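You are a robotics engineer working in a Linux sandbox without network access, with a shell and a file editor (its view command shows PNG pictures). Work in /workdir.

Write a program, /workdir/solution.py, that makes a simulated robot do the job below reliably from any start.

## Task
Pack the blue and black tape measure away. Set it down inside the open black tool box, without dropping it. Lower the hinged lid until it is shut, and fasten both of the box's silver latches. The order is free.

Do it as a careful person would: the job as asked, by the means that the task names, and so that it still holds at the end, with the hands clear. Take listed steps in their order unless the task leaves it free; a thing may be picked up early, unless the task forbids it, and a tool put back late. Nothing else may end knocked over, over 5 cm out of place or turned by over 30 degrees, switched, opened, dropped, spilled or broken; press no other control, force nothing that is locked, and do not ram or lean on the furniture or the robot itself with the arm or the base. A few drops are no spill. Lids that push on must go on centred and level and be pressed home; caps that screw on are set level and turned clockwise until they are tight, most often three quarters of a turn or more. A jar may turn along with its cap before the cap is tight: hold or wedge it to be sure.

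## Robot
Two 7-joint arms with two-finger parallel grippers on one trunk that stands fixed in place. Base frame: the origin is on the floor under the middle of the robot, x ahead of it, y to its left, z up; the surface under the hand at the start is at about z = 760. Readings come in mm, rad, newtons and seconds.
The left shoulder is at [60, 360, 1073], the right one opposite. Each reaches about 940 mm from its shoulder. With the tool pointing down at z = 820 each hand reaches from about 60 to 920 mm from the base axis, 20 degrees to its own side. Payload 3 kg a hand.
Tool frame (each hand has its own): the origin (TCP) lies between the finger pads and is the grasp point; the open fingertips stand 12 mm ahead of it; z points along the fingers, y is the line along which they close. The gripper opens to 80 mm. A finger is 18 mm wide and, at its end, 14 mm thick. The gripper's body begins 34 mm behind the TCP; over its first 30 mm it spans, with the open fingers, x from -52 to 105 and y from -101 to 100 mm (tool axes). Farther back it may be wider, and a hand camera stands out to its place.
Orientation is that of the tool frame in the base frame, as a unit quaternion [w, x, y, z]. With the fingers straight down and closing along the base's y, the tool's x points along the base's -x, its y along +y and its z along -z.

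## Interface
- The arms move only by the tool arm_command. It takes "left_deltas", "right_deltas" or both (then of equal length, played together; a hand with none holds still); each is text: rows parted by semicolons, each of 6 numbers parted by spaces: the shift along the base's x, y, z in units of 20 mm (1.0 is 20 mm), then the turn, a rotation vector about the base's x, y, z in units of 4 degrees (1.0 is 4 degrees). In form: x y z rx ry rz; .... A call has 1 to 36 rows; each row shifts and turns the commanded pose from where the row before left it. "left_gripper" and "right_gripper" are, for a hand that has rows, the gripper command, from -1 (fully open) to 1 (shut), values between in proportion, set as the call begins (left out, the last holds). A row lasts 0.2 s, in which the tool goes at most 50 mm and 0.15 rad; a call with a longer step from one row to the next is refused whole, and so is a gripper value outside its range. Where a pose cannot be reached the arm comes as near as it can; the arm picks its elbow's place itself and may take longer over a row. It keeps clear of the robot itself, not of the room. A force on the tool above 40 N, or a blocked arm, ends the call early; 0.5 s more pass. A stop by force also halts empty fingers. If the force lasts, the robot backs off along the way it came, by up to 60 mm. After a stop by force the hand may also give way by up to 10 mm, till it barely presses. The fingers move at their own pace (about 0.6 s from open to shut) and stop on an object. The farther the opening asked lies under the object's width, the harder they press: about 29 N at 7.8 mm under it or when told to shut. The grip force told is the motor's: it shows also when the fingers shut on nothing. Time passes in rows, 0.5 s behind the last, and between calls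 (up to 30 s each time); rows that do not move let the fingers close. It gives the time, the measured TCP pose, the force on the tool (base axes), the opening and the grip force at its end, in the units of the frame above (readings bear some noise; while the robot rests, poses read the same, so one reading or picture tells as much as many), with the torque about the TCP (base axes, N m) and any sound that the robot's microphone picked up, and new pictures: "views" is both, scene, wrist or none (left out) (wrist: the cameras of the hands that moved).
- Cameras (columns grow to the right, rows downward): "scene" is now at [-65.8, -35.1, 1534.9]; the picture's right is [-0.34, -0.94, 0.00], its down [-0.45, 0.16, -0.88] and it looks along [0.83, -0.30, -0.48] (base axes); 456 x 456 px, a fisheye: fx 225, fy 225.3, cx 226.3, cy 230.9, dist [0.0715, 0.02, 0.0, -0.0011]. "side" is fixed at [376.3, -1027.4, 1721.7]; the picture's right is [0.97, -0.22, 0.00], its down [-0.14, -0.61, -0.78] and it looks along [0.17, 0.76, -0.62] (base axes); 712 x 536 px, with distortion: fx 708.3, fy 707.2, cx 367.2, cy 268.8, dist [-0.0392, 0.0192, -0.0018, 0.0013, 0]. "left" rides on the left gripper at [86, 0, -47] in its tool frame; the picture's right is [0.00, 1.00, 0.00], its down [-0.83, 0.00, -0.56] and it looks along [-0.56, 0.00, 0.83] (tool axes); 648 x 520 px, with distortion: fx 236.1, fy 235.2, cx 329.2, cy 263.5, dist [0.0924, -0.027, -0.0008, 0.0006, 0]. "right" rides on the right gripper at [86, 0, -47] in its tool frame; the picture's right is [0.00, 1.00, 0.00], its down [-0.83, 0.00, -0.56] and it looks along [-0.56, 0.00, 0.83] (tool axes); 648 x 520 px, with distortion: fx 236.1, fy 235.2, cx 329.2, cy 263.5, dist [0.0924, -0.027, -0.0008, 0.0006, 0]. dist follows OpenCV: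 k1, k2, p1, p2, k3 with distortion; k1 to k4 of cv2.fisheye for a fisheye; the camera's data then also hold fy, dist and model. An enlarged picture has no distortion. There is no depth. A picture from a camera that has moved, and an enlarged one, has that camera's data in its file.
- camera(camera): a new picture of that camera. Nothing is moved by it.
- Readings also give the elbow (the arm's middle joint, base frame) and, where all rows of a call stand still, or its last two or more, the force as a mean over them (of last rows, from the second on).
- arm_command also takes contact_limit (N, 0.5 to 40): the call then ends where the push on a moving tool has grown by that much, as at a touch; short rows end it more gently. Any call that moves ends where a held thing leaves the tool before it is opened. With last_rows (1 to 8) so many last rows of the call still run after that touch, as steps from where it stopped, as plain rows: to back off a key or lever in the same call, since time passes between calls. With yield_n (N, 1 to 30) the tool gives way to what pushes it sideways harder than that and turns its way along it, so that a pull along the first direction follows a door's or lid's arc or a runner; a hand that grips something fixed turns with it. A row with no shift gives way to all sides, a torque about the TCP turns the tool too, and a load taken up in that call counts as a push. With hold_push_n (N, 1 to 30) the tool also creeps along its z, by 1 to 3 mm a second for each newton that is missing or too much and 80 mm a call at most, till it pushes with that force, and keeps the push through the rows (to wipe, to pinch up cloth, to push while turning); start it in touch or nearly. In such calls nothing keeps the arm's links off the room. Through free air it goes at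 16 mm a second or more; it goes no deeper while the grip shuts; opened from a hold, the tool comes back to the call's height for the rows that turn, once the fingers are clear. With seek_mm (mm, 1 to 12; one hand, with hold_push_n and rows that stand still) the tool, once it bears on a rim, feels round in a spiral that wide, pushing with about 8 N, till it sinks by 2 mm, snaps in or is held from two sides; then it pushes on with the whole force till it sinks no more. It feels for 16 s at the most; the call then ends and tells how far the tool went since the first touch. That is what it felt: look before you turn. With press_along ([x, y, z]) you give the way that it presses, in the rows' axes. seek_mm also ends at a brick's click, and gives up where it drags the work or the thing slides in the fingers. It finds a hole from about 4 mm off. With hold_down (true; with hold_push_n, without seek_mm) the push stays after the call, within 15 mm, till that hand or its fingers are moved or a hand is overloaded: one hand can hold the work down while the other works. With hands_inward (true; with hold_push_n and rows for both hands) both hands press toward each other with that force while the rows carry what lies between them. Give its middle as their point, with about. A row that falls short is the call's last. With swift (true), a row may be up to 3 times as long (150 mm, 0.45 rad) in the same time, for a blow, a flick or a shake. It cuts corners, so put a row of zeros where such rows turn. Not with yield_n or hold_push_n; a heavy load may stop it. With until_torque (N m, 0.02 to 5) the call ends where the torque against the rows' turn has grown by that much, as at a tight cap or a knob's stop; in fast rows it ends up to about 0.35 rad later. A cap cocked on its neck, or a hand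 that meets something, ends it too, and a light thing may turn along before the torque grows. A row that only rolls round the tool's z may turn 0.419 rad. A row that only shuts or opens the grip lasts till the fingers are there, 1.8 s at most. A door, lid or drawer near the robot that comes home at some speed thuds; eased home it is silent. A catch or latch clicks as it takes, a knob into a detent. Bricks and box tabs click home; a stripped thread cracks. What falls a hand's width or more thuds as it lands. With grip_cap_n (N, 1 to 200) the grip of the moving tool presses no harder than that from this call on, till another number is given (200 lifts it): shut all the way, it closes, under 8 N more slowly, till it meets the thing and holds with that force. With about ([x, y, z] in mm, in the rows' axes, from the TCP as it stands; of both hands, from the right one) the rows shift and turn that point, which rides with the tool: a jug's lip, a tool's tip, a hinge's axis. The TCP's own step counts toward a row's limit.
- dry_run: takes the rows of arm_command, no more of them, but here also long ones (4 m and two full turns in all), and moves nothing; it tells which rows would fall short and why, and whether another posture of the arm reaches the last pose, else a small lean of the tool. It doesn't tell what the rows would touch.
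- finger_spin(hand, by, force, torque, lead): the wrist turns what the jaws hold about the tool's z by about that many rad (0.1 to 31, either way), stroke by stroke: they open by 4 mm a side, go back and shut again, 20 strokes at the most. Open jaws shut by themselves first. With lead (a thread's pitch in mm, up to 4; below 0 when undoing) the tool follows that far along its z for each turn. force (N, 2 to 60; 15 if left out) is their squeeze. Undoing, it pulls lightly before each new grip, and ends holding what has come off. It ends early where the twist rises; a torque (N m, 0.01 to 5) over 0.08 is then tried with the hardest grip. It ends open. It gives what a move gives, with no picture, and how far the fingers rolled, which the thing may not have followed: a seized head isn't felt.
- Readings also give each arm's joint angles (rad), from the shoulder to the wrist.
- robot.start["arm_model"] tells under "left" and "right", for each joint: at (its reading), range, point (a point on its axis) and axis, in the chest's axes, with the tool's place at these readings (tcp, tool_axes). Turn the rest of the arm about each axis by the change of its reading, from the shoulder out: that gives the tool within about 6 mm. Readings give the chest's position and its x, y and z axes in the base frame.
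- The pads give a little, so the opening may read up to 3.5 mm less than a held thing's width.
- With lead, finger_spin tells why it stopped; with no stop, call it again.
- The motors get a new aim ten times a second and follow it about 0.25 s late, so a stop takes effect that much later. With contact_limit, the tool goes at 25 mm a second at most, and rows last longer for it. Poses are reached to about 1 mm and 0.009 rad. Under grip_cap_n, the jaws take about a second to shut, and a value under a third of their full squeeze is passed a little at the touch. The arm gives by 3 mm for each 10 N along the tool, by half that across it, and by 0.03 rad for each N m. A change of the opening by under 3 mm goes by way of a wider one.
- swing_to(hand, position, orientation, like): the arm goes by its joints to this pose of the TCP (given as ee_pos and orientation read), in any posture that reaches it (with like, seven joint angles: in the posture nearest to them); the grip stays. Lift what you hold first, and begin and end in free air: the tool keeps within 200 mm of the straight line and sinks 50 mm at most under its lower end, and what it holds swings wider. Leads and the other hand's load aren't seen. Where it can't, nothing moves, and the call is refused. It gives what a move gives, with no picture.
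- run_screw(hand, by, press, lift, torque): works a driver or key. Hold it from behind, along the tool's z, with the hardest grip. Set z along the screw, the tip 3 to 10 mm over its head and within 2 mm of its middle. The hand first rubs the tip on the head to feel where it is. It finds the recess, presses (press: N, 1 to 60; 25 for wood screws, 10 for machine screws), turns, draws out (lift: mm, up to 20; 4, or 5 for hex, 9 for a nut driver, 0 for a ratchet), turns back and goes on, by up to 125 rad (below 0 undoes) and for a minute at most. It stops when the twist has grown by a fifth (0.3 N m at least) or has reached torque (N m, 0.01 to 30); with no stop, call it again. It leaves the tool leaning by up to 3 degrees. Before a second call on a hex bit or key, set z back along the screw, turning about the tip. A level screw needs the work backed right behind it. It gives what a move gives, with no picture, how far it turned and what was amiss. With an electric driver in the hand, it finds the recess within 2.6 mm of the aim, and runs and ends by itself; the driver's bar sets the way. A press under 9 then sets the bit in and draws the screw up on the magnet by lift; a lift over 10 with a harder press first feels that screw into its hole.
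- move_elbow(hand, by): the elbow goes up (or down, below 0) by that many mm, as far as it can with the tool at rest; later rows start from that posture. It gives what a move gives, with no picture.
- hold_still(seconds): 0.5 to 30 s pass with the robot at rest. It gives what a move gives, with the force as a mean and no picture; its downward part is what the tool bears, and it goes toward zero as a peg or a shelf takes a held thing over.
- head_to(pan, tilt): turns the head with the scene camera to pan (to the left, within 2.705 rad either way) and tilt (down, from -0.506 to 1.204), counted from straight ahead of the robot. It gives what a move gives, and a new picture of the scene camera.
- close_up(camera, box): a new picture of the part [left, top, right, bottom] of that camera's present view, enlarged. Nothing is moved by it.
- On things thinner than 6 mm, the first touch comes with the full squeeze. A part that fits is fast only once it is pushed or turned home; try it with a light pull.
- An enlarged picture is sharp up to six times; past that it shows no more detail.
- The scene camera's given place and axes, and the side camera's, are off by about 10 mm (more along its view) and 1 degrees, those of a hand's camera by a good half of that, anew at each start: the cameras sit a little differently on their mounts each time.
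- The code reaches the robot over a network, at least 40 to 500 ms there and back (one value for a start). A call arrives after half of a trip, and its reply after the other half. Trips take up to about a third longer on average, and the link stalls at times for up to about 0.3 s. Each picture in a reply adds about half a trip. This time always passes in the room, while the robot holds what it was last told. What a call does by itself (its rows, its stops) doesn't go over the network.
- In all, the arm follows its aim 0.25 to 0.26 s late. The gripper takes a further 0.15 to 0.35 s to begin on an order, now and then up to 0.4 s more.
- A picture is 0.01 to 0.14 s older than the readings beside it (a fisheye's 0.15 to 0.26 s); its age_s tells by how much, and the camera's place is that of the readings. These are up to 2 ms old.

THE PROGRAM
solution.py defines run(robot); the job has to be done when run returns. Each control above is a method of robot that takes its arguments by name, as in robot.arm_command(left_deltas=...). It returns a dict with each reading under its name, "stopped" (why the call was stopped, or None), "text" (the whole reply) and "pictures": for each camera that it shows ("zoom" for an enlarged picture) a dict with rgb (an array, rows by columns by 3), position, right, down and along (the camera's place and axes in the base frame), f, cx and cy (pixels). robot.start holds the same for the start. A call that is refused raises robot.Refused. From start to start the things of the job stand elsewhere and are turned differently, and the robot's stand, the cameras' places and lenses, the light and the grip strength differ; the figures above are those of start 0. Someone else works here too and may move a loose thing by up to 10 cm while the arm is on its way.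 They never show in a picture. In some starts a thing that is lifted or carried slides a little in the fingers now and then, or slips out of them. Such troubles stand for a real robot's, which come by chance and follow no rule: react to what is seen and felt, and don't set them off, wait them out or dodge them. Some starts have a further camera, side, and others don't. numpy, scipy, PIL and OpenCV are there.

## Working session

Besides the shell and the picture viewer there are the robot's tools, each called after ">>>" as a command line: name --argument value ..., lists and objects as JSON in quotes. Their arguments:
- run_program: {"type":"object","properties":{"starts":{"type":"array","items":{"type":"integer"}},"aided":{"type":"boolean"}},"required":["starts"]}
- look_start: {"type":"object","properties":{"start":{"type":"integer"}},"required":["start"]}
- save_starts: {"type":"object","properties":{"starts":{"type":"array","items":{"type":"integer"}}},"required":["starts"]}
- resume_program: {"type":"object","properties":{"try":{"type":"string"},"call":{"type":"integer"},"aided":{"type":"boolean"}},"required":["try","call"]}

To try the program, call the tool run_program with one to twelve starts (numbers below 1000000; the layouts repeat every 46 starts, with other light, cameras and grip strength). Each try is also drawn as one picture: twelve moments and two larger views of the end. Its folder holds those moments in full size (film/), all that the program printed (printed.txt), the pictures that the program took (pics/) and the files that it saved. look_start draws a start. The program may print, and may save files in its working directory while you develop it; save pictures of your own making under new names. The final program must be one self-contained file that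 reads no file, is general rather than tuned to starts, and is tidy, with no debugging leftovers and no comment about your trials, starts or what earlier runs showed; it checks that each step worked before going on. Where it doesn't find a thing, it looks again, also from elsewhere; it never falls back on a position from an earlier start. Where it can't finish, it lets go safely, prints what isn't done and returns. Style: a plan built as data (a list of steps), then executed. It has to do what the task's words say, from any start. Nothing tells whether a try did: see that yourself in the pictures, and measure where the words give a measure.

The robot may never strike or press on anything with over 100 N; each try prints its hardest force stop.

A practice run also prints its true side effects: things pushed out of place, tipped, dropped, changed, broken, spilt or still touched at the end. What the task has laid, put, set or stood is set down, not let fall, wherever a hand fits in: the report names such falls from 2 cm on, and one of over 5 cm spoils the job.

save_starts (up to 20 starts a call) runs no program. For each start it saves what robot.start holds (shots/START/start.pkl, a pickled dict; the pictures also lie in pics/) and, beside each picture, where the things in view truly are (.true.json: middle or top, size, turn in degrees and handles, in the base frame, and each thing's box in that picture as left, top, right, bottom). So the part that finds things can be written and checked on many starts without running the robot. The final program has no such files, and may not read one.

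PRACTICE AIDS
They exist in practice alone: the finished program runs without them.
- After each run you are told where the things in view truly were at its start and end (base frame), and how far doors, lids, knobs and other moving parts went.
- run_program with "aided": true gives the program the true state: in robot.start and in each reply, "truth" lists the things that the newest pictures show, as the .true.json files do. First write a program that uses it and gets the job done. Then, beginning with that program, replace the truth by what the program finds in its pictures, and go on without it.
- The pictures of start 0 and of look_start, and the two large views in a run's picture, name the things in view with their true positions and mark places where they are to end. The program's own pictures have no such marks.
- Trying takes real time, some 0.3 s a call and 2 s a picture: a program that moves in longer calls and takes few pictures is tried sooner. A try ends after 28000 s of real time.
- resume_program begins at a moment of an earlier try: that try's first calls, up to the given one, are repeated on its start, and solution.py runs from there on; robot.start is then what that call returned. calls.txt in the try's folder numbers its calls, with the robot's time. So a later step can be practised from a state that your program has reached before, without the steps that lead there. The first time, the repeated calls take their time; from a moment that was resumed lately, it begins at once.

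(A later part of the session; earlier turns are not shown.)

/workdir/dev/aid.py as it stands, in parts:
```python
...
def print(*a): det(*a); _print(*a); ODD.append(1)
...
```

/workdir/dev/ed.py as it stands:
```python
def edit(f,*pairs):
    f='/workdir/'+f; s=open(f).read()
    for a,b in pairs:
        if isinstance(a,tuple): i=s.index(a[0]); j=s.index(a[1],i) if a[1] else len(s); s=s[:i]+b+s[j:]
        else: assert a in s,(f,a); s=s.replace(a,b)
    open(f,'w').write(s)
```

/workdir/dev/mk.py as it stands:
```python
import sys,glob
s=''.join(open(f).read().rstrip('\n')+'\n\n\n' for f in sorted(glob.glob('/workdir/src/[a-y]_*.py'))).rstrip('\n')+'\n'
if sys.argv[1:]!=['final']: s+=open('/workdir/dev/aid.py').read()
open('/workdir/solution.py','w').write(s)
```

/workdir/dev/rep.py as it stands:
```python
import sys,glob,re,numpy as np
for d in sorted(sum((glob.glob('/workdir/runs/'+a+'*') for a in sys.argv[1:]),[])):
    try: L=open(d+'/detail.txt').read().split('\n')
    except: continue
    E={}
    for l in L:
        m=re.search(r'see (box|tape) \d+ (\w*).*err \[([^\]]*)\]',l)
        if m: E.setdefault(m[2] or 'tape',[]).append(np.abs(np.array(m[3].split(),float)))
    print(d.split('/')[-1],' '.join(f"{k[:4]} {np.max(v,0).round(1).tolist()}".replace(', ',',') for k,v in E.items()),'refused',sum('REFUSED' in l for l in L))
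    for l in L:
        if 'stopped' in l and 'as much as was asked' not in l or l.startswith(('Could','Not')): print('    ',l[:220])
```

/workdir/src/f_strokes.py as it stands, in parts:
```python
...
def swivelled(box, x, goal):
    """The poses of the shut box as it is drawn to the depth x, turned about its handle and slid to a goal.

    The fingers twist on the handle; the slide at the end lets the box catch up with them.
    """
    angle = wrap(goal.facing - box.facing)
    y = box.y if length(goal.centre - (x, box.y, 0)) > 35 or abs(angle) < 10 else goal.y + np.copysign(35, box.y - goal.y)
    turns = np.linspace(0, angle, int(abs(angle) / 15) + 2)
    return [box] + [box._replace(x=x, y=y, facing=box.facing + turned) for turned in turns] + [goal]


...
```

View /workdir/runs/030_start118/film.png

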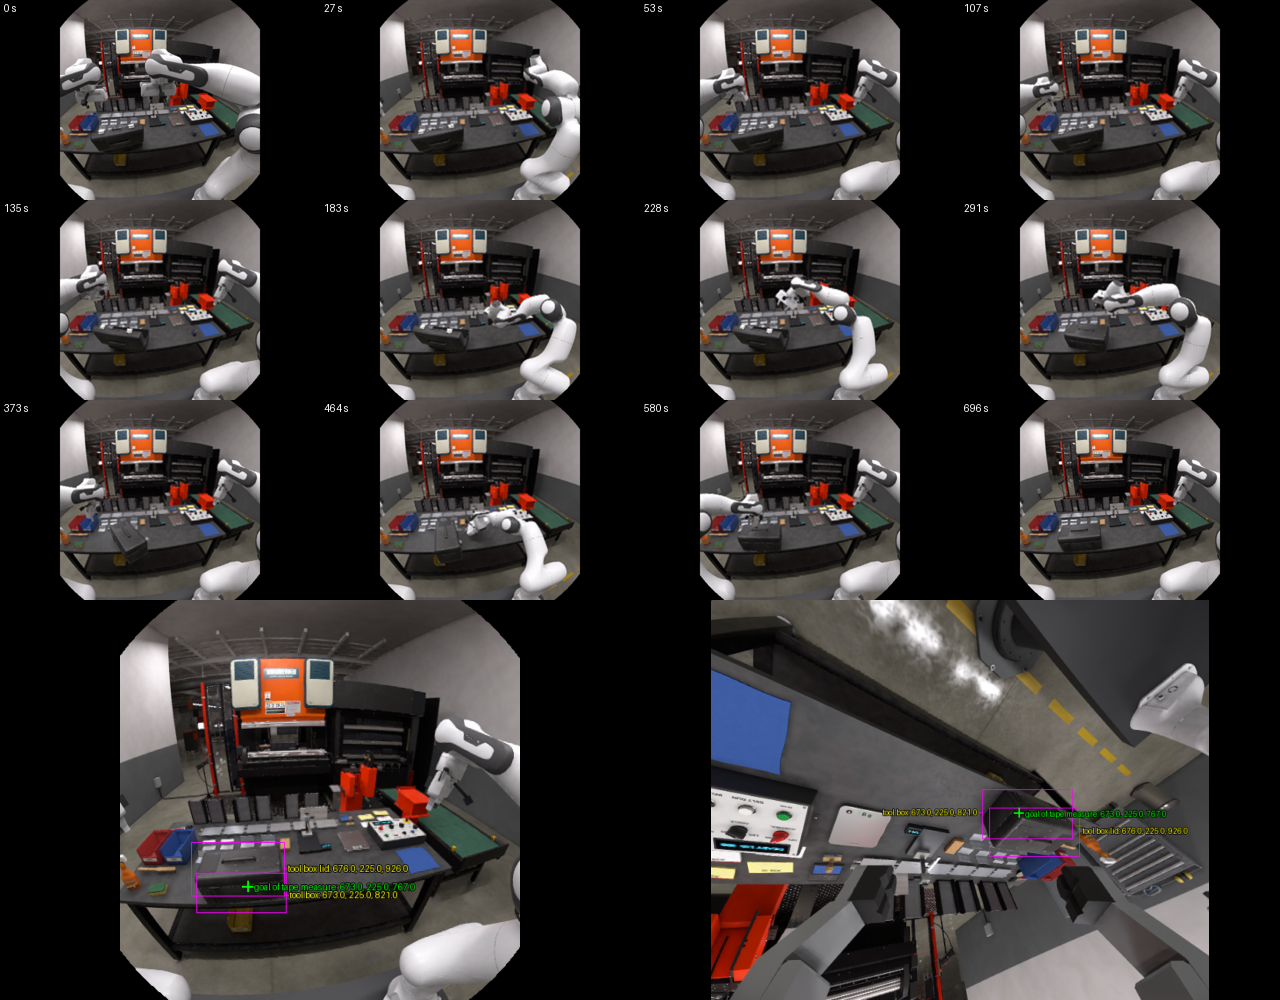

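```bash
cd /workdir && cat > dev/w8.py <<'EOF'
import glob,re,sys,numpy as np
for d in sorted(glob.glob('/workdir/runs/0[23][890]_*')):
    try: L=open(d+'/detail.txt').read().split('\n')
    except: continue
    tp=[re.search(r'box (\S+) lid.*tape (\[.*\])',l).groups() for l in L if l.startswith(' see tape') and 'box ' in l]
    o=[]
    for i,l in enumerate(L):
        if l.startswith('* slide_box') and 'handle' in l:
            g=np.array(re.search(r"'\[([^\]]*)\]",l)[1].split(),float)
            S=[re.search(r'box (-?\d+),(-?\d+),(-?\d+) lid',x) for x in L[i:] if x.startswith(' see box')][:2]
            if len(S)==2 and all(S):
                a,b=[np.array(s.groups(),float) for s in S]; w=lambda x:(x+180)%360-180
                o.append(f"{w(g[2]-a[2]):.0f}:{w(g[2]-b[2])*np.sign(w(g[2]-a[2])):.0f}")
    gf=[l for l in L if ' op 3' in l][:1]
    print(d[-12:],[t[1][1:-8] for t in tp[:-1]],' '.join(o))
EOF
python3 dev/w8.py; ls runs/030_start110; cat runs/030_start110/printed.txt | head
```

```text
028_start102 ['812.0, -381.0', '812.0, -381.0'] -60:0 87:-0
028_start108 ['605.0, -148.0', '605.0, -148.0'] 
028_start116 ['778.0, -145.0', '778.0, -145.0'] 3:0
/028_start92 ['712.0, -370.0', '712.0, -370.0'] -9:1
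/028_start93 ['719.0, -470.0', '719.0, -470.0'] 90:13 -77:6
/028_start95 ['769.0, -256.0', '769.0, -256.0'] 90:-0 -80:0
029_start100 ['645.0, -423.0', '645.0, -423.0'] 9:2
029_start101 ['666.0, -458.0', '666.0, -458.0'] 
029_start103 ['733.0, -367.0', '733.0, -367.0'] 1:-0 3:0 0:0 -0:0 -0:0 -0:0 -0:0
029_start104 ['674.0, -281.0', '674.0, -281.0'] -60:2 69:1
029_start105 ['612.0, -266.0', '612.0, -266.0'] 
029_start106 ['751.0, -374.0', '751.0, -374.0'] -60:-0 86:0
029_start107 ['690.0, -278.0', '690.0, -278.0'] -61:-0 73:-0
029_start109 ['860.0, -278.0', '860.0, -278.0', '860.0, -278.0', '860.0, -278.0'] 4:-0
/029_start96 ['655.0, -432.0', '655.0, -432.0'] 
/029_start97 ['862.0, -316.0', '862.0, -316.0'] 
/029_start98 ['712.0, -553.0', '712.0, -553.0'] 
/029_start99 ['570.0, -366.0', '570.0, -366.0'] 91:16 -75:9
030_start110 ['630.0, -309.0', '630.0, -309.0'] -61:-0 68:0
030_start111 ['741.0, -340.0', '741.0, -340.0'] 
030_start112 ['753.0, -268.0', '753.0, -268.0'] 60:-0 -60:0
030_start113 ['745.0, -411.0', '745.0, -411.0'] -60:4 -30:0 98:0
030_start114 ['716.0, -293.0', '716.0, -293.0'] 8:5
030_start115 ['720.0, -348.0', '720.0, -348.0'] 90:1 -80:0
030_start117 ['739.0, -137.0', '739.0, -137.0'] 10:-0
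030_start118 ['677.0, -560.0', '677.0, -560.0'] -60:16 -30:8 93:18 18:13 13:10
030_start119 ['687.0, -174.0', '687.0, -174.0'] 90:-0 -89:0
030_start120 ['783.0, -402.0', '783.0, -402.0'] -60:24 -30:10 70:8
030_start121 ['615.0, -447.0', '615.0, -447.0'] 90:6 -84:-0
030_start122 ['725.0, -493.0', '725.0, -493.0'] 90:1 -76:-1
calls.txt
detail.txt
film
film.png
pics
printed.txt
solution.py
cpu 147 surv pick slid insp pick pack lowe insp fast slid insp fast insp put_ slid insp clea
```

```bash
cd /workdir && python3 - <<'EOF'
exec(open('/workdir/dev/ed.py').read())
edit('src/f_strokes.py',
('''    The fingers twist on the handle; the slide at the end lets the box catch up with them.
''','''    The fingers twist on the handle, so they turn a little too far, and the slide at the end lets the box catch up.
'''),
("turns = np.linspace(0, angle, int","turns = np.linspace(0, angle + np.clip(angle, -12, 12), int"))
EOF
(OMP_NUM_THREADS=1 python3 dev/p1.py $(seq 0 2 45) > dev/out/m.txt 2>&1 &  OMP_NUM_THREADS=1 python3 dev/p1.py $(seq 1 2 45) > dev/out/md.txt 2>&1; wait); sort -n dev/out/m.txt dev/out/md.txt
```

```text
Still running in the background as job /tmp/bash_jobs.1000/29d5d5b53e64 (pid 2257).
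```

```bash
cat /tmp/bash_jobs.1000/29d5d5b53e64/stdout
```

```text
0 F r(0,15,1)160,144 15s | [l (100,0) d=-32,-25,8 157] l137 29s | r147 r129 | [l handle d=32,25,-8 159] 6s
1 A r(0,30,1)152,135 7s | l140 27s | [r handle d=-87,0,90 159] l155 l157 | [l handle d=87,0,-90 158] 8s
2 F [l (100,-160) d=-49,45,4 160] l(0,0,1)119,154 57s | [l (100,160) d=-43,-14,-7 157] r132 56s | l104 l133 | [l handle d=91,-31,3 160] 3s
3 A [r (100,-160) d=-17,7,-4 139] r(0,30,1)125,131 19s | l143 21s | [r handle d=-46,0,90 158] l156 l156 | [l handle d=63,-7,-86 159] 8s
4 F r(0,15,1)160,143 11s | l137 7s | r136 r107 4s
5 F r(0,15,1)141,156 6s | r122 6s | l133 l132 4s
6 F r(0,0,1)162,152 5s | l142 13s | r133 r106 2s
7 A r(0,30,1)158,142 7s | r138 24s | [r handle d=-14,0,90 159] l150 l157 | [l handle d=14,0,-90 158] 11s
8 F r(0,15,-1)160,133 7s | [l (100,0) d=-32,26,-8 158] r131 24s | l134 l130 | [l handle d=32,-26,8 160] 4s
9 F r(0,0,1)162,149 5s | [l (100,0) d=-1,-24,9 156] l131 32s | r147 r149 | [l handle d=1,24,-9 143] 6s
10 A [l (100,0) d=1,-71,-28 120] r(1,30,1)137,140 116s | l134 14s | [l handle d=-46,0,-60 159] r143 r156 | [l handle d=45,71,88 158] 6s
11 F r(0,0,1)162,151 6s | [r (100,160) d=-19,-7,-4 157] r137 25s | [r handle d=50,0,0 149] l141 l147 | [r handle d=-31,7,4 149] 14s
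12 A [l (50,196) d=-37,-58,-12 137] r(0,30,1)159,140 44s | r120 9s | [l handle d=-59,0,-60 160] r150 r155 | [l handle d=96,58,72 158] 6s
13 F r(0,0,1)160,151 6s | l143 14s | r140 r104 4s
14 A [l (100,0) d=5,-72,-28 136] r(0,30,-1)152,125 91s | r122 10s | [l handle d=-61,0,-60 159] r143 r155 | [l handle d=56,72,88 158] 6s
15 A [r (100,-160) d=-16,-22,-14 116] r(0,30,-1)157,127 99s | r124 15s | [l handle d=-49,0,-60 160] r142 r156 | [l handle d=65,22,74 159] 5s
16 F r(1,15,1)142,156 2s | r142 8s | l94 l126 2s
17 F r(1,15,1)127,158 3s | [r (100,160) d=-20,-7,-4 157] r131 12s | l135 l144 | [l handle d=20,7,4 148] 4s
18 A [r (50,-196) d=-29,42,-9 134] r(0,30,1)158,132 26s | r133 11s | [l handle d=-73,0,-60 160] r143 r156 | [l handle d=102,-42,69 152] 5s
19 F r(0,0,1)162,150 3s | l108 2s | r136 r118 3s
20 F r(0,0,1)162,150 4s | l142 7s | [l handle d=-24,0,60 158] r144 r136 | [l handle d=24,0,-60 158] 16s
21 A [l (50,196) d=-51,-100,-15 136] r(0,30,-1)158,116 71s | r135 11s | [l handle d=-62,0,-60 160] r140 r156 | [l handle d=113,100,75 158] 7s
22 F r(0,15,1)160,144 5s | [l (100,0) d=-2,24,-9 157] r123 12s | l149 l138 | [l handle d=2,-24,9 113] 3s
23 A [r (100,-160) d=-33,13,-9 125] r(0,30,1)156,130 54s | l136 13s | [l handle d=-38,0,90 158] l157 l148 | [l handle d=71,-13,-81 159] 4s
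24 F r(0,30,-1)157,77 2s | l116 2s | l153 l146 3s
25 F l(0,30,1)135,148 4s | [l (100,160) d=-67,-21,-10 158] r117 26s | l129 l143 | [l handle d=67,21,10 161] 2s
26 A [l (100,0) d=1,-71,-28 149] r(0,30,1)150,132 82s | r127 13s | [l handle d=-35,0,-60 159] r139 r156 | [l handle d=34,71,88 158] 6s
27 A r(0,30,1)154,103 4s | l139 12s | [l handle d=-41,0,90 159] l157 l144 | [l handle d=41,0,-90 159] 4s
28 A [l (50,196) d=-52,-99,-16 141] r(0,30,1)149,141 61s | r130 15s | [l handle d=-45,0,-60 159] r143 r156 | [l handle d=97,99,76 158] 6s
29 A r(0,30,-1)157,107 5s | r144 10s | [r handle d=-38,0,90 159] l145 l156 | [l handle d=38,0,-90 158] 5s
30 A [l (100,0) d=-56,-44,-21 139] r(0,30,-1)151,127 65s | r121 6s | [l handle d=-22,0,-60 160] r138 r156 | [l handle d=78,44,81 158] 4s
31 A [l (50,196) d=10,-27,-15 136] r(0,30,1)140,137 22s | l144 12s | [r handle d=-31,0,90 158] l157 l155 | [l handle d=21,27,-75 159] 4s
32 F r(0,15,1)160,126 4s | r135 4s | l127 l130 2s
33 A r(0,30,1)148,130 2s | l140 11s | [l handle d=-41,0,90 158] l157 l152 | [l handle d=41,0,-90 159] 5s
34 F r(0,30,1)148,136 1s | [r (100,160) d=-19,-7,-4 157] r137 11s | [l handle d=50,0,0 159] l142 l146 | [l handle d=-31,7,4 159] 6s
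35 F r(1,15,1)133,157 3s | r137 11s | [r handle d=50,0,0 159] r124 r122 | [r handle d=-50,0,0 159] 19s
36 F r(0,0,1)162,143 4s | r137 5s | [l handle d=50,-60,0 159] r128 l129 | [l handle d=-50,60,0 160] 6s
37 F r(0,15,-1)159,140 5s | [l (100,0) d=-32,26,-8 158] r131 23s | l148 l135 | [l handle d=32,-26,8 115] 6s
38 A r(0,30,-1)157,112 3s | r140 8s | [r handle d=-36,0,90 160] l157 l140 | [r handle d=36,0,-90 158] 3s
39 F [l (50,-196) d=-42,81,5 159] r(0,15,1)143,155 32s | r142 10s | l84 l123 | [l handle d=42,-81,-5 148] 3s
40 A [l (100,0) d=4,-48,-19 124] r(0,30,-1)158,114 81s | r134 13s | [l handle d=-70,0,-60 160] r141 r156 | [l handle d=66,48,79 158] 5s
41 A r(0,30,1)158,146 6s | r131 11s | [l handle d=-58,0,-60 160] r152 r155 | [l handle d=58,0,60 158] 7s
42 F r(0,15,1)160,149 2s | [l (100,0) d=-3,24,-9 157] r134 30s | l148 l137 | [l handle d=3,-24,9 116] 5s
43 F r(0,0,-1)152,151 4s | l137 7s | r147 r130 3s
44 A r(0,30,1)152,145 5s | l138 20s | [r handle d=-42,0,-60 158] r136 r157 | [r handle d=42,0,60 159] 6s
45 F r(1,15,1)143,158 2s | r127 3s | l123 l135 3s
```

```bash
cd /workdir && python3 dev/mk.py dev && python3 -c "import ast;ast.parse(open('solution.py').read())"
```

```text
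(no output)
```

>>> run_program --starts '[123,124,125,126,127,128,129,130,131,132,133,134]'

```text
start 123: the program ran to its end; ended at 647 s after 254 calls; force stops 0; side effects: none; picture: runs/031_start123/film.png
truly, at the start (base frame, mm): tape measure middle [807.0, -422.0, 793.0], turned -74.0 degrees; tool box middle [661.0, 52.0, 821.0], turned 97.0 degrees; tool box lid middle [488.0, 31.0, 978.0], turned to 105.0 degrees (shut 0.0, open 105.0); left tool box latch middle [808.0, -43.0, 855.0], turned to 90.0 degrees (shut 0.0, open 90.0); right tool box latch middle [782.0, 179.0, 855.0], turned to 90.0 degrees (shut 0.0, open 90.0)
truly, at the end (base frame, mm): tape measure middle [641.0, -16.0, 797.0], turned 158.0 degrees; tool box middle [661.0, 51.0, 821.0], turned 98.0 degrees; tool box lid middle [664.0, 52.0, 926.0], turned to -0.0 degrees (shut 0.0, open 105.0); left tool box latch middle [794.0, -43.0, 884.0], turned to 0.0 degrees (shut 0.0, open 90.0); right tool box latch middle [763.0, 178.0, 884.0], turned to 0.0 degrees (shut 0.0, open 90.0)
truly, parts that move: tool box lid turns from 0 (shut) to 105 (open) degrees: 105 at the start, -0 to 105 on the way, -0 at the end; left tool box latch turns from 0 (shut) to 90 (open) degrees: 90 at the start, 0 to 90 on the way, 0 at the end; right tool box latch turns from 0 (shut) to 90 (open) degrees: 90 at the start, 0 to 90 on the way, 0 at the end; degreaser bottle trigger turns from 0 (shut) to 20 (open) degrees: -0 at the start, -0 to -0 on the way, -0 at the end; gauge slider slides from 0 (shut) to 98 (open) mm: 0 at the start, 0 to 0 on the way, 0 at the end; parts scale tare button slides from 0 (shut) to 2 (open) mm: -0 at the start, -0 to -0 on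 the way, -0 at the end; bend key slides from 0 (shut) to 5 (open) mm: -0 at the start, -0 to -0 on the way, -0 at the end; control switch turns from -45 (shut) to 45 (open) degrees: 45 at the start, 45 to 45 on the way, 45 at the end
cpu 182 surv pick slid insp pick pack lowe insp fast slid insp fast insp put_ slid insp clea

start 124: the program ran to its end; ended at 369 s after 160 calls; force stops 0; side effects: none; picture: runs/031_start124/film.png
truly, at the start (base frame, mm): tape measure middle [778.0, -197.0, 793.0], turned -122.0 degrees; tool box middle [725.0, 178.0, 821.0], turned -103.0 degrees; tool box lid middle [895.0, 140.0, 978.0], turned to 105.0 degrees (shut 0.0, open 105.0); left tool box latch middle [618.0, 317.0, 855.0], turned to 90.0 degrees (shut 0.0, open 90.0); right tool box latch middle [569.0, 98.0, 855.0], turned to 90.0 degrees (shut 0.0, open 90.0)
truly, at the end (base frame, mm): tape measure middle [731.0, 91.0, 797.0], turned -148.0 degrees; tool box middle [729.0, 177.0, 821.0], turned -103.0 degrees; tool box lid middle [726.0, 178.0, 926.0], turned to -0.0 degrees (shut 0.0, open 105.0); left tool box latch middle [638.0, 312.0, 884.0], turned to 0.0 degrees (shut 0.0, open 90.0); right tool box latch middle [589.0, 93.0, 884.0], turned to 0.0 degrees (shut 0.0, open 90.0)
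truly, parts that move: tool box lid turns from 0 (shut) to 105 (open) degrees: 105 at the start, -0 to 105 on the way, -0 at the end; left tool box latch turns from 0 (shut) to 90 (open) degrees: 90 at the start, 0 to 90 on the way, 0 at the end; right tool box latch turns from 0 (shut) to 90 (open) degrees: 90 at the start, 0 to 90 on the way, 0 at the end; degreaser bottle trigger turns from 0 (shut) to 20 (open) degrees: -0 at the start, -0 to -0 on the way, -0 at the end; bend key slides from 0 (shut) to 5 (open) mm: -0 at the start, -0 to -0 on the way, -0 at the end; parts scale tare button slides from 0 (shut) to 2 (open) mm: -0 at the start, -0 to -0 on the way, -0 at the end; belt run key slides from 0 (shut) to 5 (open) mm: -0 at the start, -0 to -0 on the way, -0 at the end; gauge slider slides from 0 (shut) to 98 (open) mm: 0 at the start, 0 to 0 on the way, 0 at the end
cpu 102 surv pick pack lowe insp fast insp clea

start 125: the program ran to its end; ended at 546 s after 217 calls; force stops 0; side effects: none; picture: runs/031_start125/film.png
truly, at the start (base frame, mm): tape measure middle [819.0, -374.0, 793.0], turned -174.0 degrees; tool box middle [681.0, 103.0, 821.0], turned 81.0 degrees; tool box lid middle [509.0, 131.0, 978.0], turned to 105.0 degrees (shut 0.0, open 105.0); left tool box latch middle [796.0, -29.0, 855.0], turned to 90.0 degrees (shut 0.0, open 90.0); right tool box latch middle [832.0, 192.0, 855.0], turned to 90.0 degrees (shut 0.0, open 90.0)
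truly, at the end (base frame, mm): tape measure middle [637.0, 83.0, 797.0], turned -37.0 degrees; tool box middle [680.0, 106.0, 821.0], turned 84.0 degrees; tool box lid middle [683.0, 106.0, 926.0], turned to -0.0 degrees (shut 0.0, open 105.0); left tool box latch middle [785.0, -18.0, 884.0], turned to 0.0 degrees (shut 0.0, open 90.0); right tool box latch middle [810.0, 205.0, 884.0], turned to 0.0 degrees (shut 0.0, open 90.0)
truly, parts that move: tool box lid turns from 0 (shut) to 105 (open) degrees: 105 at the start, -0 to 105 on the way, -0 at the end; left tool box latch turns from 0 (shut) to 90 (open) degrees: 90 at the start, 0 to 90 on the way, 0 at the end; right tool box latch turns from 0 (shut) to 90 (open) degrees: 90 at the start, 0 to 90 on the way, 0 at the end; degreaser bottle trigger turns from 0 (shut) to 20 (open) degrees: -0 at the start, -0 to -0 on the way, -0 at the end; bend key slides from 0 (shut) to 5 (open) mm: -0 at the start, -0 to -0 on the way, -0 at the end; parts scale tare button slides from 0 (shut) to 2 (open) mm: -0 at the start, -0 to -0 on the way, -0 at the end; belt run key slides from 0 (shut) to 5 (open) mm: -0 at the start, -0 to -0 on the way, -0 at the end; control switch turns from -45 (shut) to 45 (open) degrees: 45 at the start, 45 to 45 on the way, 45 at the end
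cpu 130 surv pick pack lowe insp fast slid insp fast insp put_ slid insp clea

start 126: the program ran to its end; ended at 482 s after 183 calls; force stops 0; side effects: none; picture: runs/031_start126/film.png
truly, at the start (base frame, mm): tape measure middle [661.0, -205.0, 793.0], turned -123.0 degrees; tool box middle [700.0, 50.0, 821.0], turned -90.0 degrees; tool box lid middle [875.0, 50.0, 978.0], turned to 105.0 degrees (shut 0.0, open 105.0); left tool box latch middle [565.0, 162.0, 855.0], turned to 90.0 degrees (shut 0.0, open 90.0); right tool box latch middle [565.0, -62.0, 855.0], turned to 90.0 degrees (shut 0.0, open 90.0)
truly, at the end (base frame, mm): tape measure middle [652.0, -17.0, 797.0], turned -34.0 degrees; tool box middle [688.0, 44.0, 821.0], turned -94.0 degrees; tool box lid middle [685.0, 44.0, 926.0], turned to -0.0 degrees (shut 0.0, open 105.0); left tool box latch middle [578.0, 165.0, 884.0], turned to 0.0 degrees (shut 0.0, open 90.0); right tool box latch middle [561.0, -59.0, 884.0], turned to 0.0 degrees (shut 0.0, open 90.0)
truly, parts that move: tool box lid turns from 0 (shut) to 105 (open) degrees: 105 at the start, -0 to 105 on the way, -0 at the end; left tool box latch turns from 0 (shut) to 90 (open) degrees: 90 at the start, 0 to 90 on the way, 0 at the end; right tool box latch turns from 0 (shut) to 90 (open) degrees: 90 at the start, 0 to 90 on the way, 0 at the end; degreaser bottle trigger turns from 0 (shut) to 20 (open) degrees: -0 at the start, -0 to -0 on the way, -0 at the end; bend key slides from 0 (shut) to 5 (open) mm: -0 at the start, -0 to -0 on the way, -0 at the end; parts scale tare button slides from 0 (shut) to 2 (open) mm: -0 at the start, -0 to -0 on the way, -0 at the end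; belt run key slides from 0 (shut) to 5 (open) mm: -0 at the start, -0 to -0 on the way, -0 at the end; gauge slider slides from 0 (shut) to 98 (open) mm: 0 at the start, 0 to 0 on the way, 0 at the end
cpu 128 surv pick pack lowe slid insp lowe insp fast insp clea

start 127: the program ran to its end; ended at 567 s after 217 calls; force stops 0; side effects: none; picture: runs/031_start127/film.png
truly, at the start (base frame, mm): tape measure middle [741.0, -254.0, 793.0], turned -15.0 degrees; tool box middle [650.0, -3.0, 821.0], turned -89.0 degrees; tool box lid middle [825.0, 0.0, 978.0], turned to 105.0 degrees (shut 0.0, open 105.0); left tool box latch middle [513.0, 106.0, 855.0], turned to 90.0 degrees (shut 0.0, open 90.0); right tool box latch middle [517.0, -118.0, 855.0], turned to 90.0 degrees (shut 0.0, open 90.0)
truly, at the end (base frame, mm): tape measure middle [621.0, -35.0, 797.0], turned 63.0 degrees; tool box middle [651.0, -5.0, 821.0], turned -89.0 degrees; tool box lid middle [648.0, -5.0, 926.0], turned to -0.0 degrees (shut 0.0, open 105.0); left tool box latch middle [531.0, 105.0, 884.0], turned to 0.0 degrees (shut 0.0, open 90.0); right tool box latch middle [535.0, -119.0, 884.0], turned to 0.0 degrees (shut 0.0, open 90.0)
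truly, parts that move: tool box lid turns from 0 (shut) to 105 (open) degrees: 105 at the start, -0 to 105 on the way, -0 at the end; left tool box latch turns from 0 (shut) to 90 (open) degrees: 90 at the start, 0 to 90 on the way, 0 at the end; right tool box latch turns from 0 (shut) to 90 (open) degrees: 90 at the start, 0 to 90 on the way, 0 at the end; degreaser bottle trigger turns from 0 (shut) to 20 (open) degrees: -0 at the start, -0 to -0 on the way, -0 at the end; bend key slides from 0 (shut) to 5 (open) mm: -0 at the start, -0 to -0 on the way, -0 at the end; parts scale tare button slides from 0 (shut) to 2 (open) mm: -0 at the start, -0 to -0 on the way, -0 at the end; belt run key slides from 0 (shut) to 5 (open) mm: -0 at the start, -0 to -0 on the way, -0 at the end; control switch turns from -45 (shut) to 45 (open) degrees: 45 at the start, 45 to 45 on the way, 45 at the end
cpu 161 surv pick pack lowe insp fast slid insp fast insp put_ slid insp clea

start 128: the program ran to its end; ended at 473 s after 214 calls; force stops 0; side effects: none; picture: runs/031_start128/film.png
truly, at the start (base frame, mm): tape measure middle [734.0, -443.0, 793.0], turned -74.0 degrees; tool box middle [657.0, 191.0, 821.0], turned -92.0 degrees; tool box lid middle [832.0, 186.0, 978.0], turned to 105.0 degrees (shut 0.0, open 105.0); left tool box latch middle [526.0, 307.0, 855.0], turned to 90.0 degrees (shut 0.0, open 90.0); right tool box latch middle [519.0, 83.0, 855.0], turned to 90.0 degrees (shut 0.0, open 90.0)
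truly, at the end (base frame, mm): tape measure middle [650.0, 103.0, 797.0], turned -47.0 degrees; tool box middle [655.0, 187.0, 821.0], turned -92.0 degrees; tool box lid middle [653.0, 187.0, 926.0], turned to -0.0 degrees (shut 0.0, open 105.0); left tool box latch middle [541.0, 303.0, 884.0], turned to 0.0 degrees (shut 0.0, open 90.0); right tool box latch middle [534.0, 79.0, 884.0], turned to 0.0 degrees (shut 0.0, open 90.0)
truly, parts that move: tool box lid turns from 0 (shut) to 105 (open) degrees: 105 at the start, -0 to 105 on the way, -0 at the end; left tool box latch turns from 0 (shut) to 90 (open) degrees: 90 at the start, 0 to 90 on the way, 0 at the end; right tool box latch turns from 0 (shut) to 90 (open) degrees: 90 at the start, 0 to 90 on the way, 0 at the end; degreaser bottle trigger turns from 0 (shut) to 20 (open) degrees: -0 at the start, -0 to -0 on the way, -0 at the end; bend key slides from 0 (shut) to 5 (open) mm: -0 at the start, -0 to -0 on the way, -0 at the end; belt run key slides from 0 (shut) to 5 (open) mm: -0 at the start, -0 to -0 on the way, -0 at the end; parts scale tare button slides from 0 (shut) to 2 (open) mm: -0 at the start, -0 to -0 on the way, -0 at the end; control switch turns from -45 (shut) to 45 (open) degrees: 45 at the start, 45 to 45 on the way, 45 at the end
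cpu 171 surv pick pack lowe insp fast slid insp fast insp put_ slid insp clea

start 129: the program ran to its end; ended at 504 s after 209 calls; force stops 0; side effects: none; picture: runs/031_start129/film.png
truly, at the start (base frame, mm): tape measure middle [757.0, -268.0, 793.0], turned 53.0 degrees; tool box middle [790.0, 52.0, 821.0], turned -93.0 degrees; tool box lid middle [964.0, 42.0, 978.0], turned to 105.0 degrees (shut 0.0, open 105.0); left tool box latch middle [662.0, 172.0, 855.0], turned to 90.0 degrees (shut 0.0, open 90.0); right tool box latch middle [649.0, -52.0, 855.0], turned to 90.0 degrees (shut 0.0, open 90.0)
truly, at the end (base frame, mm): tape measure middle [784.0, -32.0, 797.0], turned 162.0 degrees; tool box middle [789.0, 54.0, 821.0], turned -93.0 degrees; tool box lid middle [786.0, 54.0, 926.0], turned to -0.0 degrees (shut 0.0, open 105.0); left tool box latch middle [677.0, 171.0, 884.0], turned to 0.0 degrees (shut 0.0, open 90.0); right tool box latch middle [665.0, -52.0, 884.0], turned to 0.0 degrees (shut 0.0, open 90.0)
truly, parts that move: tool box lid turns from 0 (shut) to 105 (open) degrees: 105 at the start, -0 to 105 on the way, -0 at the end; left tool box latch turns from 0 (shut) to 90 (open) degrees: 90 at the start, 0 to 90 on the way, 0 at the end; right tool box latch turns from 0 (shut) to 90 (open) degrees: 90 at the start, 0 to 90 on the way, 0 at the end; degreaser bottle trigger turns from 0 (shut) to 20 (open) degrees: -0 at the start, -0 to -0 on the way, -0 at the end; parts scale tare button slides from 0 (shut) to 2 (open) mm: -0 at the start, -0 to -0 on the way, -0 at the end; bend key slides from 0 (shut) to 5 (open) mm: -0 at the start, -0 to -0 on the way, -0 at the end;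 gauge slider slides from 0 (shut) to 98 (open) mm: 0 at the start, 0 to 0 on the way, 0 at the end; control switch turns from -45 (shut) to 45 (open) degrees: 45 at the start, 45 to 45 on the way, 45 at the end
cpu 131 surv pick pack lowe slid insp lowe insp fast insp put_ slid insp clea

start 130: the program ran to its end; ended at 454 s after 208 calls; force stops 0; side effects: none; picture: runs/031_start130/film.png
truly, at the start (base frame, mm): tape measure middle [741.0, -437.0, 793.0], turned 41.0 degrees; tool box middle [726.0, -45.0, 821.0], turned 80.0 degrees; tool box lid middle [554.0, -15.0, 978.0], turned to 105.0 degrees (shut 0.0, open 105.0); left tool box latch middle [840.0, -178.0, 855.0], turned to 90.0 degrees (shut 0.0, open 90.0); right tool box latch middle [878.0, 42.0, 855.0], turned to 90.0 degrees (shut 0.0, open 90.0)
truly, at the end (base frame, mm): tape measure middle [680.0, -101.0, 797.0], turned 128.0 degrees; tool box middle [722.0, -44.0, 821.0], turned 82.0 degrees; tool box lid middle [724.0, -44.0, 926.0], turned to -0.0 degrees (shut 0.0, open 105.0); left tool box latch middle [824.0, -171.0, 884.0], turned to 0.0 degrees (shut 0.0, open 90.0); right tool box latch middle [854.0, 51.0, 884.0], turned to 0.0 degrees (shut 0.0, open 90.0)
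truly, parts that move: tool box lid turns from 0 (shut) to 105 (open) degrees: 105 at the start, -0 to 105 on the way, -0 at the end; left tool box latch turns from 0 (shut) to 90 (open) degrees: 90 at the start, 0 to 90 on the way, 0 at the end; right tool box latch turns from 0 (shut) to 90 (open) degrees: 90 at the start, 0 to 90 on the way, 0 at the end; degreaser bottle trigger turns from 0 (shut) to 20 (open) degrees: -0 at the start, -0 to -0 on the way, -0 at the end; parts scale tare button slides from 0 (shut) to 2 (open) mm: -0 at the start, -0 to -0 on the way, -0 at the end; bend key slides from 0 (shut) to 5 (open) mm: -0 at the start, -0 to -0 on the way, -0 at the end; belt run key slides from 0 (shut) to 5 (open) mm: -0 at the start, -0 to -0 on the way, -0 at the end; control switch turns from -45 (shut) to 45 (open) degrees: 45 at the start, 45 to 45 on the way, 45 at the end
cpu 116 surv pick pack lowe insp fast slid insp fast insp put_ slid insp clea

start 131: the program ran to its end; ended at 452 s after 211 calls; force stops 0; side effects: none; picture: runs/031_start131/film.png
truly, at the start (base frame, mm): tape measure middle [852.0, -258.0, 793.0], turned -175.0 degrees; tool box middle [726.0, -3.0, 821.0], turned -103.0 degrees; tool box lid middle [896.0, -43.0, 978.0], turned to 105.0 degrees (shut 0.0, open 105.0); left tool box latch middle [620.0, 137.0, 855.0], turned to 90.0 degrees (shut 0.0, open 90.0); right tool box latch middle [569.0, -82.0, 855.0], turned to 90.0 degrees (shut 0.0, open 90.0)
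truly, at the end (base frame, mm): tape measure middle [683.0, -58.0, 797.0], turned -43.0 degrees; tool box middle [726.0, -1.0, 821.0], turned -103.0 degrees; tool box lid middle [724.0, 0.0, 926.0], turned to -0.0 degrees (shut 0.0, open 105.0); left tool box latch middle [637.0, 136.0, 884.0], turned to 0.0 degrees (shut 0.0, open 90.0); right tool box latch middle [585.0, -82.0, 884.0], turned to 0.0 degrees (shut 0.0, open 90.0)
truly, parts that move: tool box lid turns from 0 (shut) to 105 (open) degrees: 105 at the start, -0 to 105 on the way, -0 at the end; left tool box latch turns from 0 (shut) to 90 (open) degrees: 90 at the start, 0 to 90 on the way, 0 at the end; right tool box latch turns from 0 (shut) to 90 (open) degrees: 90 at the start, 0 to 90 on the way, 0 at the end; degreaser bottle trigger turns from 0 (shut) to 20 (open) degrees: -0 at the start, -0 to -0 on the way, -0 at the end; bend key slides from 0 (shut) to 5 (open) mm: -0 at the start, -0 to -0 on the way, -0 at the end; belt run key slides from 0 (shut) to 5 (open) mm: -0 at the start, -0 to -0 on the way, -0 at the end; parts scale tare button slides from 0 (shut) to 2 (open) mm: -0 at the start, -0 to -0 on the way, -0 at the end; belt stop key slides from 0 (shut) to 5 (open) mm: -0 at the start, -0 to -0 on the way, -0 at the end
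cpu 187 surv pick slid insp pick pack lowe insp fast insp put_ slid insp clea

start 132: the program ran to its end; ended at 552 s after 243 calls; force stops 0; side effects: none; picture: runs/031_start132/film.png
truly, at the start (base frame, mm): tape measure middle [763.0, -287.0, 793.0], turned 72.0 degrees; tool box middle [706.0, 204.0, 821.0], turned 93.0 degrees; tool box lid middle [532.0, 193.0, 978.0], turned to 105.0 degrees (shut 0.0, open 105.0); left tool box latch middle [848.0, 100.0, 855.0], turned to 90.0 degrees (shut 0.0, open 90.0); right tool box latch middle [834.0, 324.0, 855.0], turned to 90.0 degrees (shut 0.0, open 90.0)
truly, at the end (base frame, mm): tape measure middle [677.0, 136.0, 797.0], turned 137.0 degrees; tool box middle [705.0, 202.0, 821.0], turned 92.0 degrees; tool box lid middle [707.0, 202.0, 926.0], turned to -0.0 degrees (shut 0.0, open 105.0); left tool box latch middle [828.0, 95.0, 884.0], turned to 0.0 degrees (shut 0.0, open 90.0); right tool box latch middle [818.0, 319.0, 884.0], turned to 0.0 degrees (shut 0.0, open 90.0)
truly, parts that move: tool box lid turns from 0 (shut) to 105 (open) degrees: 105 at the start, -0 to 105 on the way, -0 at the end; left tool box latch turns from 0 (shut) to 90 (open) degrees: 90 at the start, 0 to 90 on the way, 0 at the end; right tool box latch turns from 0 (shut) to 90 (open) degrees: 90 at the start, 0 to 90 on the way, 0 at the end; degreaser bottle trigger turns from 0 (shut) to 20 (open) degrees: -0 at the start, -0 to -0 on the way, -0 at the end; bend key slides from 0 (shut) to 5 (open) mm: -0 at the start, -0 to -0 on the way, -0 at the end; belt run key slides from 0 (shut) to 5 (open) mm: -0 at the start, -0 to -0 on the way, -0 at the end; parts scale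 tare button slides from 0 (shut) to 2 (open) mm: -0 at the start, -0 to -0 on the way, -0 at the end; control switch turns from -45 (shut) to 45 (open) degrees: 45 at the start, 45 to 45 on the way, 45 at the end
cpu 214 surv pick slid insp pick pack lowe insp fast slid insp fast insp put_ slid insp clea

start 133: the program ran to its end; ended at 465 s after 201 calls; force stops 0; side effects: none; picture: runs/031_start133/film.png
truly, at the start (base frame, mm): tape measure middle [766.0, -246.0, 793.0], turned -89.0 degrees; tool box middle [698.0, 97.0, 821.0], turned 69.0 degrees; tool box lid middle [535.0, 159.0, 978.0], turned to 105.0 degrees (shut 0.0, open 105.0); left tool box latch middle [784.0, -56.0, 855.0], turned to 90.0 degrees (shut 0.0, open 90.0); right tool box latch middle [864.0, 154.0, 855.0], turned to 90.0 degrees (shut 0.0, open 90.0)
truly, at the end (base frame, mm): tape measure middle [650.0, 86.0, 797.0], turned -50.0 degrees; tool box middle [699.0, 98.0, 821.0], turned 70.0 degrees; tool box lid middle [701.0, 97.0, 926.0], turned to -0.0 degrees (shut 0.0, open 105.0); left tool box latch middle [771.0, -47.0, 884.0], turned to 0.0 degrees (shut 0.0, open 90.0); right tool box latch middle [848.0, 163.0, 884.0], turned to 0.0 degrees (shut 0.0, open 90.0)
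truly, parts that move: tool box lid turns from 0 (shut) to 105 (open) degrees: 105 at the start, -0 to 105 on the way, -0 at the end; left tool box latch turns from 0 (shut) to 90 (open) degrees: 90 at the start, 0 to 90 on the way, 0 at the end; right tool box latch turns from 0 (shut) to 90 (open) degrees: 90 at the start, 0 to 90 on the way, 0 at the end; degreaser bottle trigger turns from 0 (shut) to 20 (open) degrees: -0 at the start, -0 to -0 on the way, -0 at the end; bend key slides from 0 (shut) to 5 (open) mm: -0 at the start, -0 to -0 on the way, -0 at the end; parts scale tare button slides from 0 (shut) to 2 (open) mm: -0 at the start, -0 to -0 on the way, -0 at the end; gauge slider slides from 0 (shut) to 98 (open) mm: 0 at the start, 0 to 0 on the way, 0 at the end; control switch turns from -45 (shut) to 45 (open) degrees: 45 at the start, 45 to 45 on the way, 45 at the end
cpu 120 surv pick pack lowe insp fast slid insp fast insp put_ slid insp clea

start 134: the program ran to its end; ended at 431 s after 203 calls; force stops 0; side effects: none; picture: runs/031_start134/film.png
truly, at the start (base frame, mm): tape measure middle [851.0, -325.0, 793.0], turned -128.0 degrees; tool box middle [777.0, 37.0, 821.0], turned -95.0 degrees; tool box lid middle [951.0, 20.0, 978.0], turned to 105.0 degrees (shut 0.0, open 105.0); left tool box latch middle [653.0, 161.0, 855.0], turned to 90.0 degrees (shut 0.0, open 90.0); right tool box latch middle [632.0, -62.0, 855.0], turned to 90.0 degrees (shut 0.0, open 90.0)
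truly, at the end (base frame, mm): tape measure middle [783.0, -38.0, 797.0], turned -158.0 degrees; tool box middle [759.0, 31.0, 821.0], turned -98.0 degrees; tool box lid middle [757.0, 31.0, 926.0], turned to -0.0 degrees (shut 0.0, open 105.0); left tool box latch middle [658.0, 159.0, 884.0], turned to 0.0 degrees (shut 0.0, open 90.0); right tool box latch middle [626.0, -63.0, 884.0], turned to 0.0 degrees (shut 0.0, open 90.0)
truly, parts that move: tool box lid turns from 0 (shut) to 105 (open) degrees: 105 at the start, -0 to 105 on the way, -0 at the end; left tool box latch turns from 0 (shut) to 90 (open) degrees: 90 at the start, 0 to 90 on the way, 0 at the end; right tool box latch turns from 0 (shut) to 90 (open) degrees: 90 at the start, 0 to 90 on the way, 0 at the end; degreaser bottle trigger turns from 0 (shut) to 20 (open) degrees: -0 at the start, -0 to -0 on the way, -0 at the end; parts scale tare button slides from 0 (shut) to 2 (open) mm: -0 at the start, -0 to -0 on the way, -0 at the end; bend key slides from 0 (shut) to 5 (open) mm: -0 at the start, -0 to -0 on the way, -0 at the end; gauge slider slides from 0 (shut) to 98 (open) mm: 0 at the start, 0 to 0 on the way, 0 at the end; control switch turns from -45 (shut) to 45 (open) degrees: 45 at the start, 45 to 45 on the way, 45 at the end
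cpu 127 surv pick pack lowe slid insp lowe insp lowe insp fast insp clea
```

```bash
cd /workdir; python3 dev/rep.py 031; sed -n '/lower_lid/,/fasten/p' runs/031_start134/detail.txt | cut -c1-190; grep -h "click" runs/031_start134/detail.txt | cut -c1-200
```

```text
031_start123  refused 0
031_start124  refused 0
031_start125  refused 0
031_start126  refused 0
031_start127  refused 0
031_start128  refused 0
031_start129  refused 0
031_start130  refused 0
031_start131  refused 0
031_start132  refused 0
031_start133  refused 0
031_start134  refused 0
* lower_lid #72 153.5
* slide_box #72 153.5 ('right', 155, '[755.8  28.  171.3 104.9](100, 160)')
* begin #72 153.5 ('right', 155, '(100, 160)')
   #75 173 arm r [ 662.9 -114.9  933.6] F[ 0.2  0.3 -0.4] op 69.9 cl=  
 see box 5 box_was_moved [777.5  36.  174.7 120.4] err  
   #80 182 arm r [ 662.7 -115.2  867.9] F[-0.6 -0.4  0.3] op 69.9 cl=6  
   #81 184 arm r [ 662.3 -115.3  868. ] F[-2.1  0.  -0.3] op 4.2 cl=  
   #82 186 arm r [ 633.8 -114.5  868. ] F[2.7 1.4 1.5] op 4.4 cl=  
   #83 187 arm r [ 632.9 -115.2  868.2] F[0.5 0.3 0. ] op 70.3 cl=  
   #84 188 arm r [ 633.6 -114.8  933.1] F[ 0.1  1.1 -0.1] op 70.3 cl=  
* inspect #84 188.2
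   #88 196 arm r [ 641.9 -120.3 1236.4] F[ 0.2 -0.8  0. ] op 79.7 cl=  
 see box 6 inspect [756.2  29.1 171.6 104.4] err  
* lower_lid #97 207.7
* begin #97 207.7 ('right', 117, '1.0')
 see box 7 box_was_moved [753.6  33.2 173.2 104.3] err  
* inspect #107 228.9
 see box 8 inspect [756.2  29.2 171.6 104.4] err  
* lower_lid #121 252.9
* begin #121 252.9 ('right', 117, '1.0')
 see box 9 box_was_moved [754.3  33.8 172.8 104.6] err  
   #132 280 arm r [ 902.2 -176.4 1052.8] F[0.2 0.5 0.8] op 79.7 cl=6  
   #133 288 arm r [ 699.5 -153.8 1006.5] F[-1.1 -1.1 -2.1] op 79.7 cl=  
   #134 290 arm r [ 663.8 -142.6  945.9] F[ 0.2 -1.2 -2.9] op 79.7 cl=  
   #135 291 arm r [ 663.  -144.4  945.4] F[-1.   1.1 -2.6] op 79.7 cl=  
   #136 294 arm r [ 662.7 -145.3  938.6] F[-0.2  0.5 -0.7] op 79.7 cl=2.5 stopped in row 11 (right hand): the force on the tool changed by as much as was asked; the commanded pose now lies o
   #137 295 arm r [ 663.  -147.8  940.5] F[ 0.  -0.1 -3.2] op 79.7 cl=  
   #138 297 arm r [ 662.7 -147.6  938.7] F[ 0.  -0.4  0.7] op 79.6 cl=2.5 stopped in row 6 (right hand): the force on the tool changed by as much as was asked; the commanded pose now lies on
   #139 298 arm r [ 663.  -150.7  940. ] F[-1.7  0.  -2.2] op 79.7 cl=  
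   #140 302 arm r [ 662.1 -151.1  930.2] F[-0.7 -0.2  0.6] op 79.7 cl=2.5 stopped in row 15 (right hand): the force on the tool changed by as much as was asked; the commanded pose now lies o
   #141 303 arm r [ 662.2 -153.1  933. ] F[ 0.  -0.3 -0.2] op 79.7 cl=  click
   #142 306 arm r [ 662.5 -153.3  925.3] F[-0.4 -0.6  0.6] op 79.7 cl=2.5  
   #143 307 arm r [ 660.6 -163.   926.9] F[-0.8 -0.4  0.4] op 79.7 cl=  
   #144 308 arm r [ 655.3 -202.   927. ] F[-0.6  0.5  0.5] op 79.7 cl=  
* inspect #144 308.4
 see box 10 inspect [756.4  30.1 171.9   0. ] err  
* fasten_latches #159 335.4
   #141 303 arm r [ 662.2 -153.1  933. ] F[ 0.  -0.3 -0.2] op 79.7 cl=  click
   #174 374 arm l [638.8 162.9 896.2] F[-1.1 -0.1 -0.1] op 0.0 cl=6 stopped in row 13 (left hand): the force on the tool changed by as much as was asked; the commanded pose now lies on the click
   #186 398 arm l [607.6 -59.5 896.3] F[ 0.9 -0.1  0.9] op 0.0 cl=6 stopped in row 13 (left hand): the force on the tool changed by as much as was asked; the commanded pose now lies on the click
```

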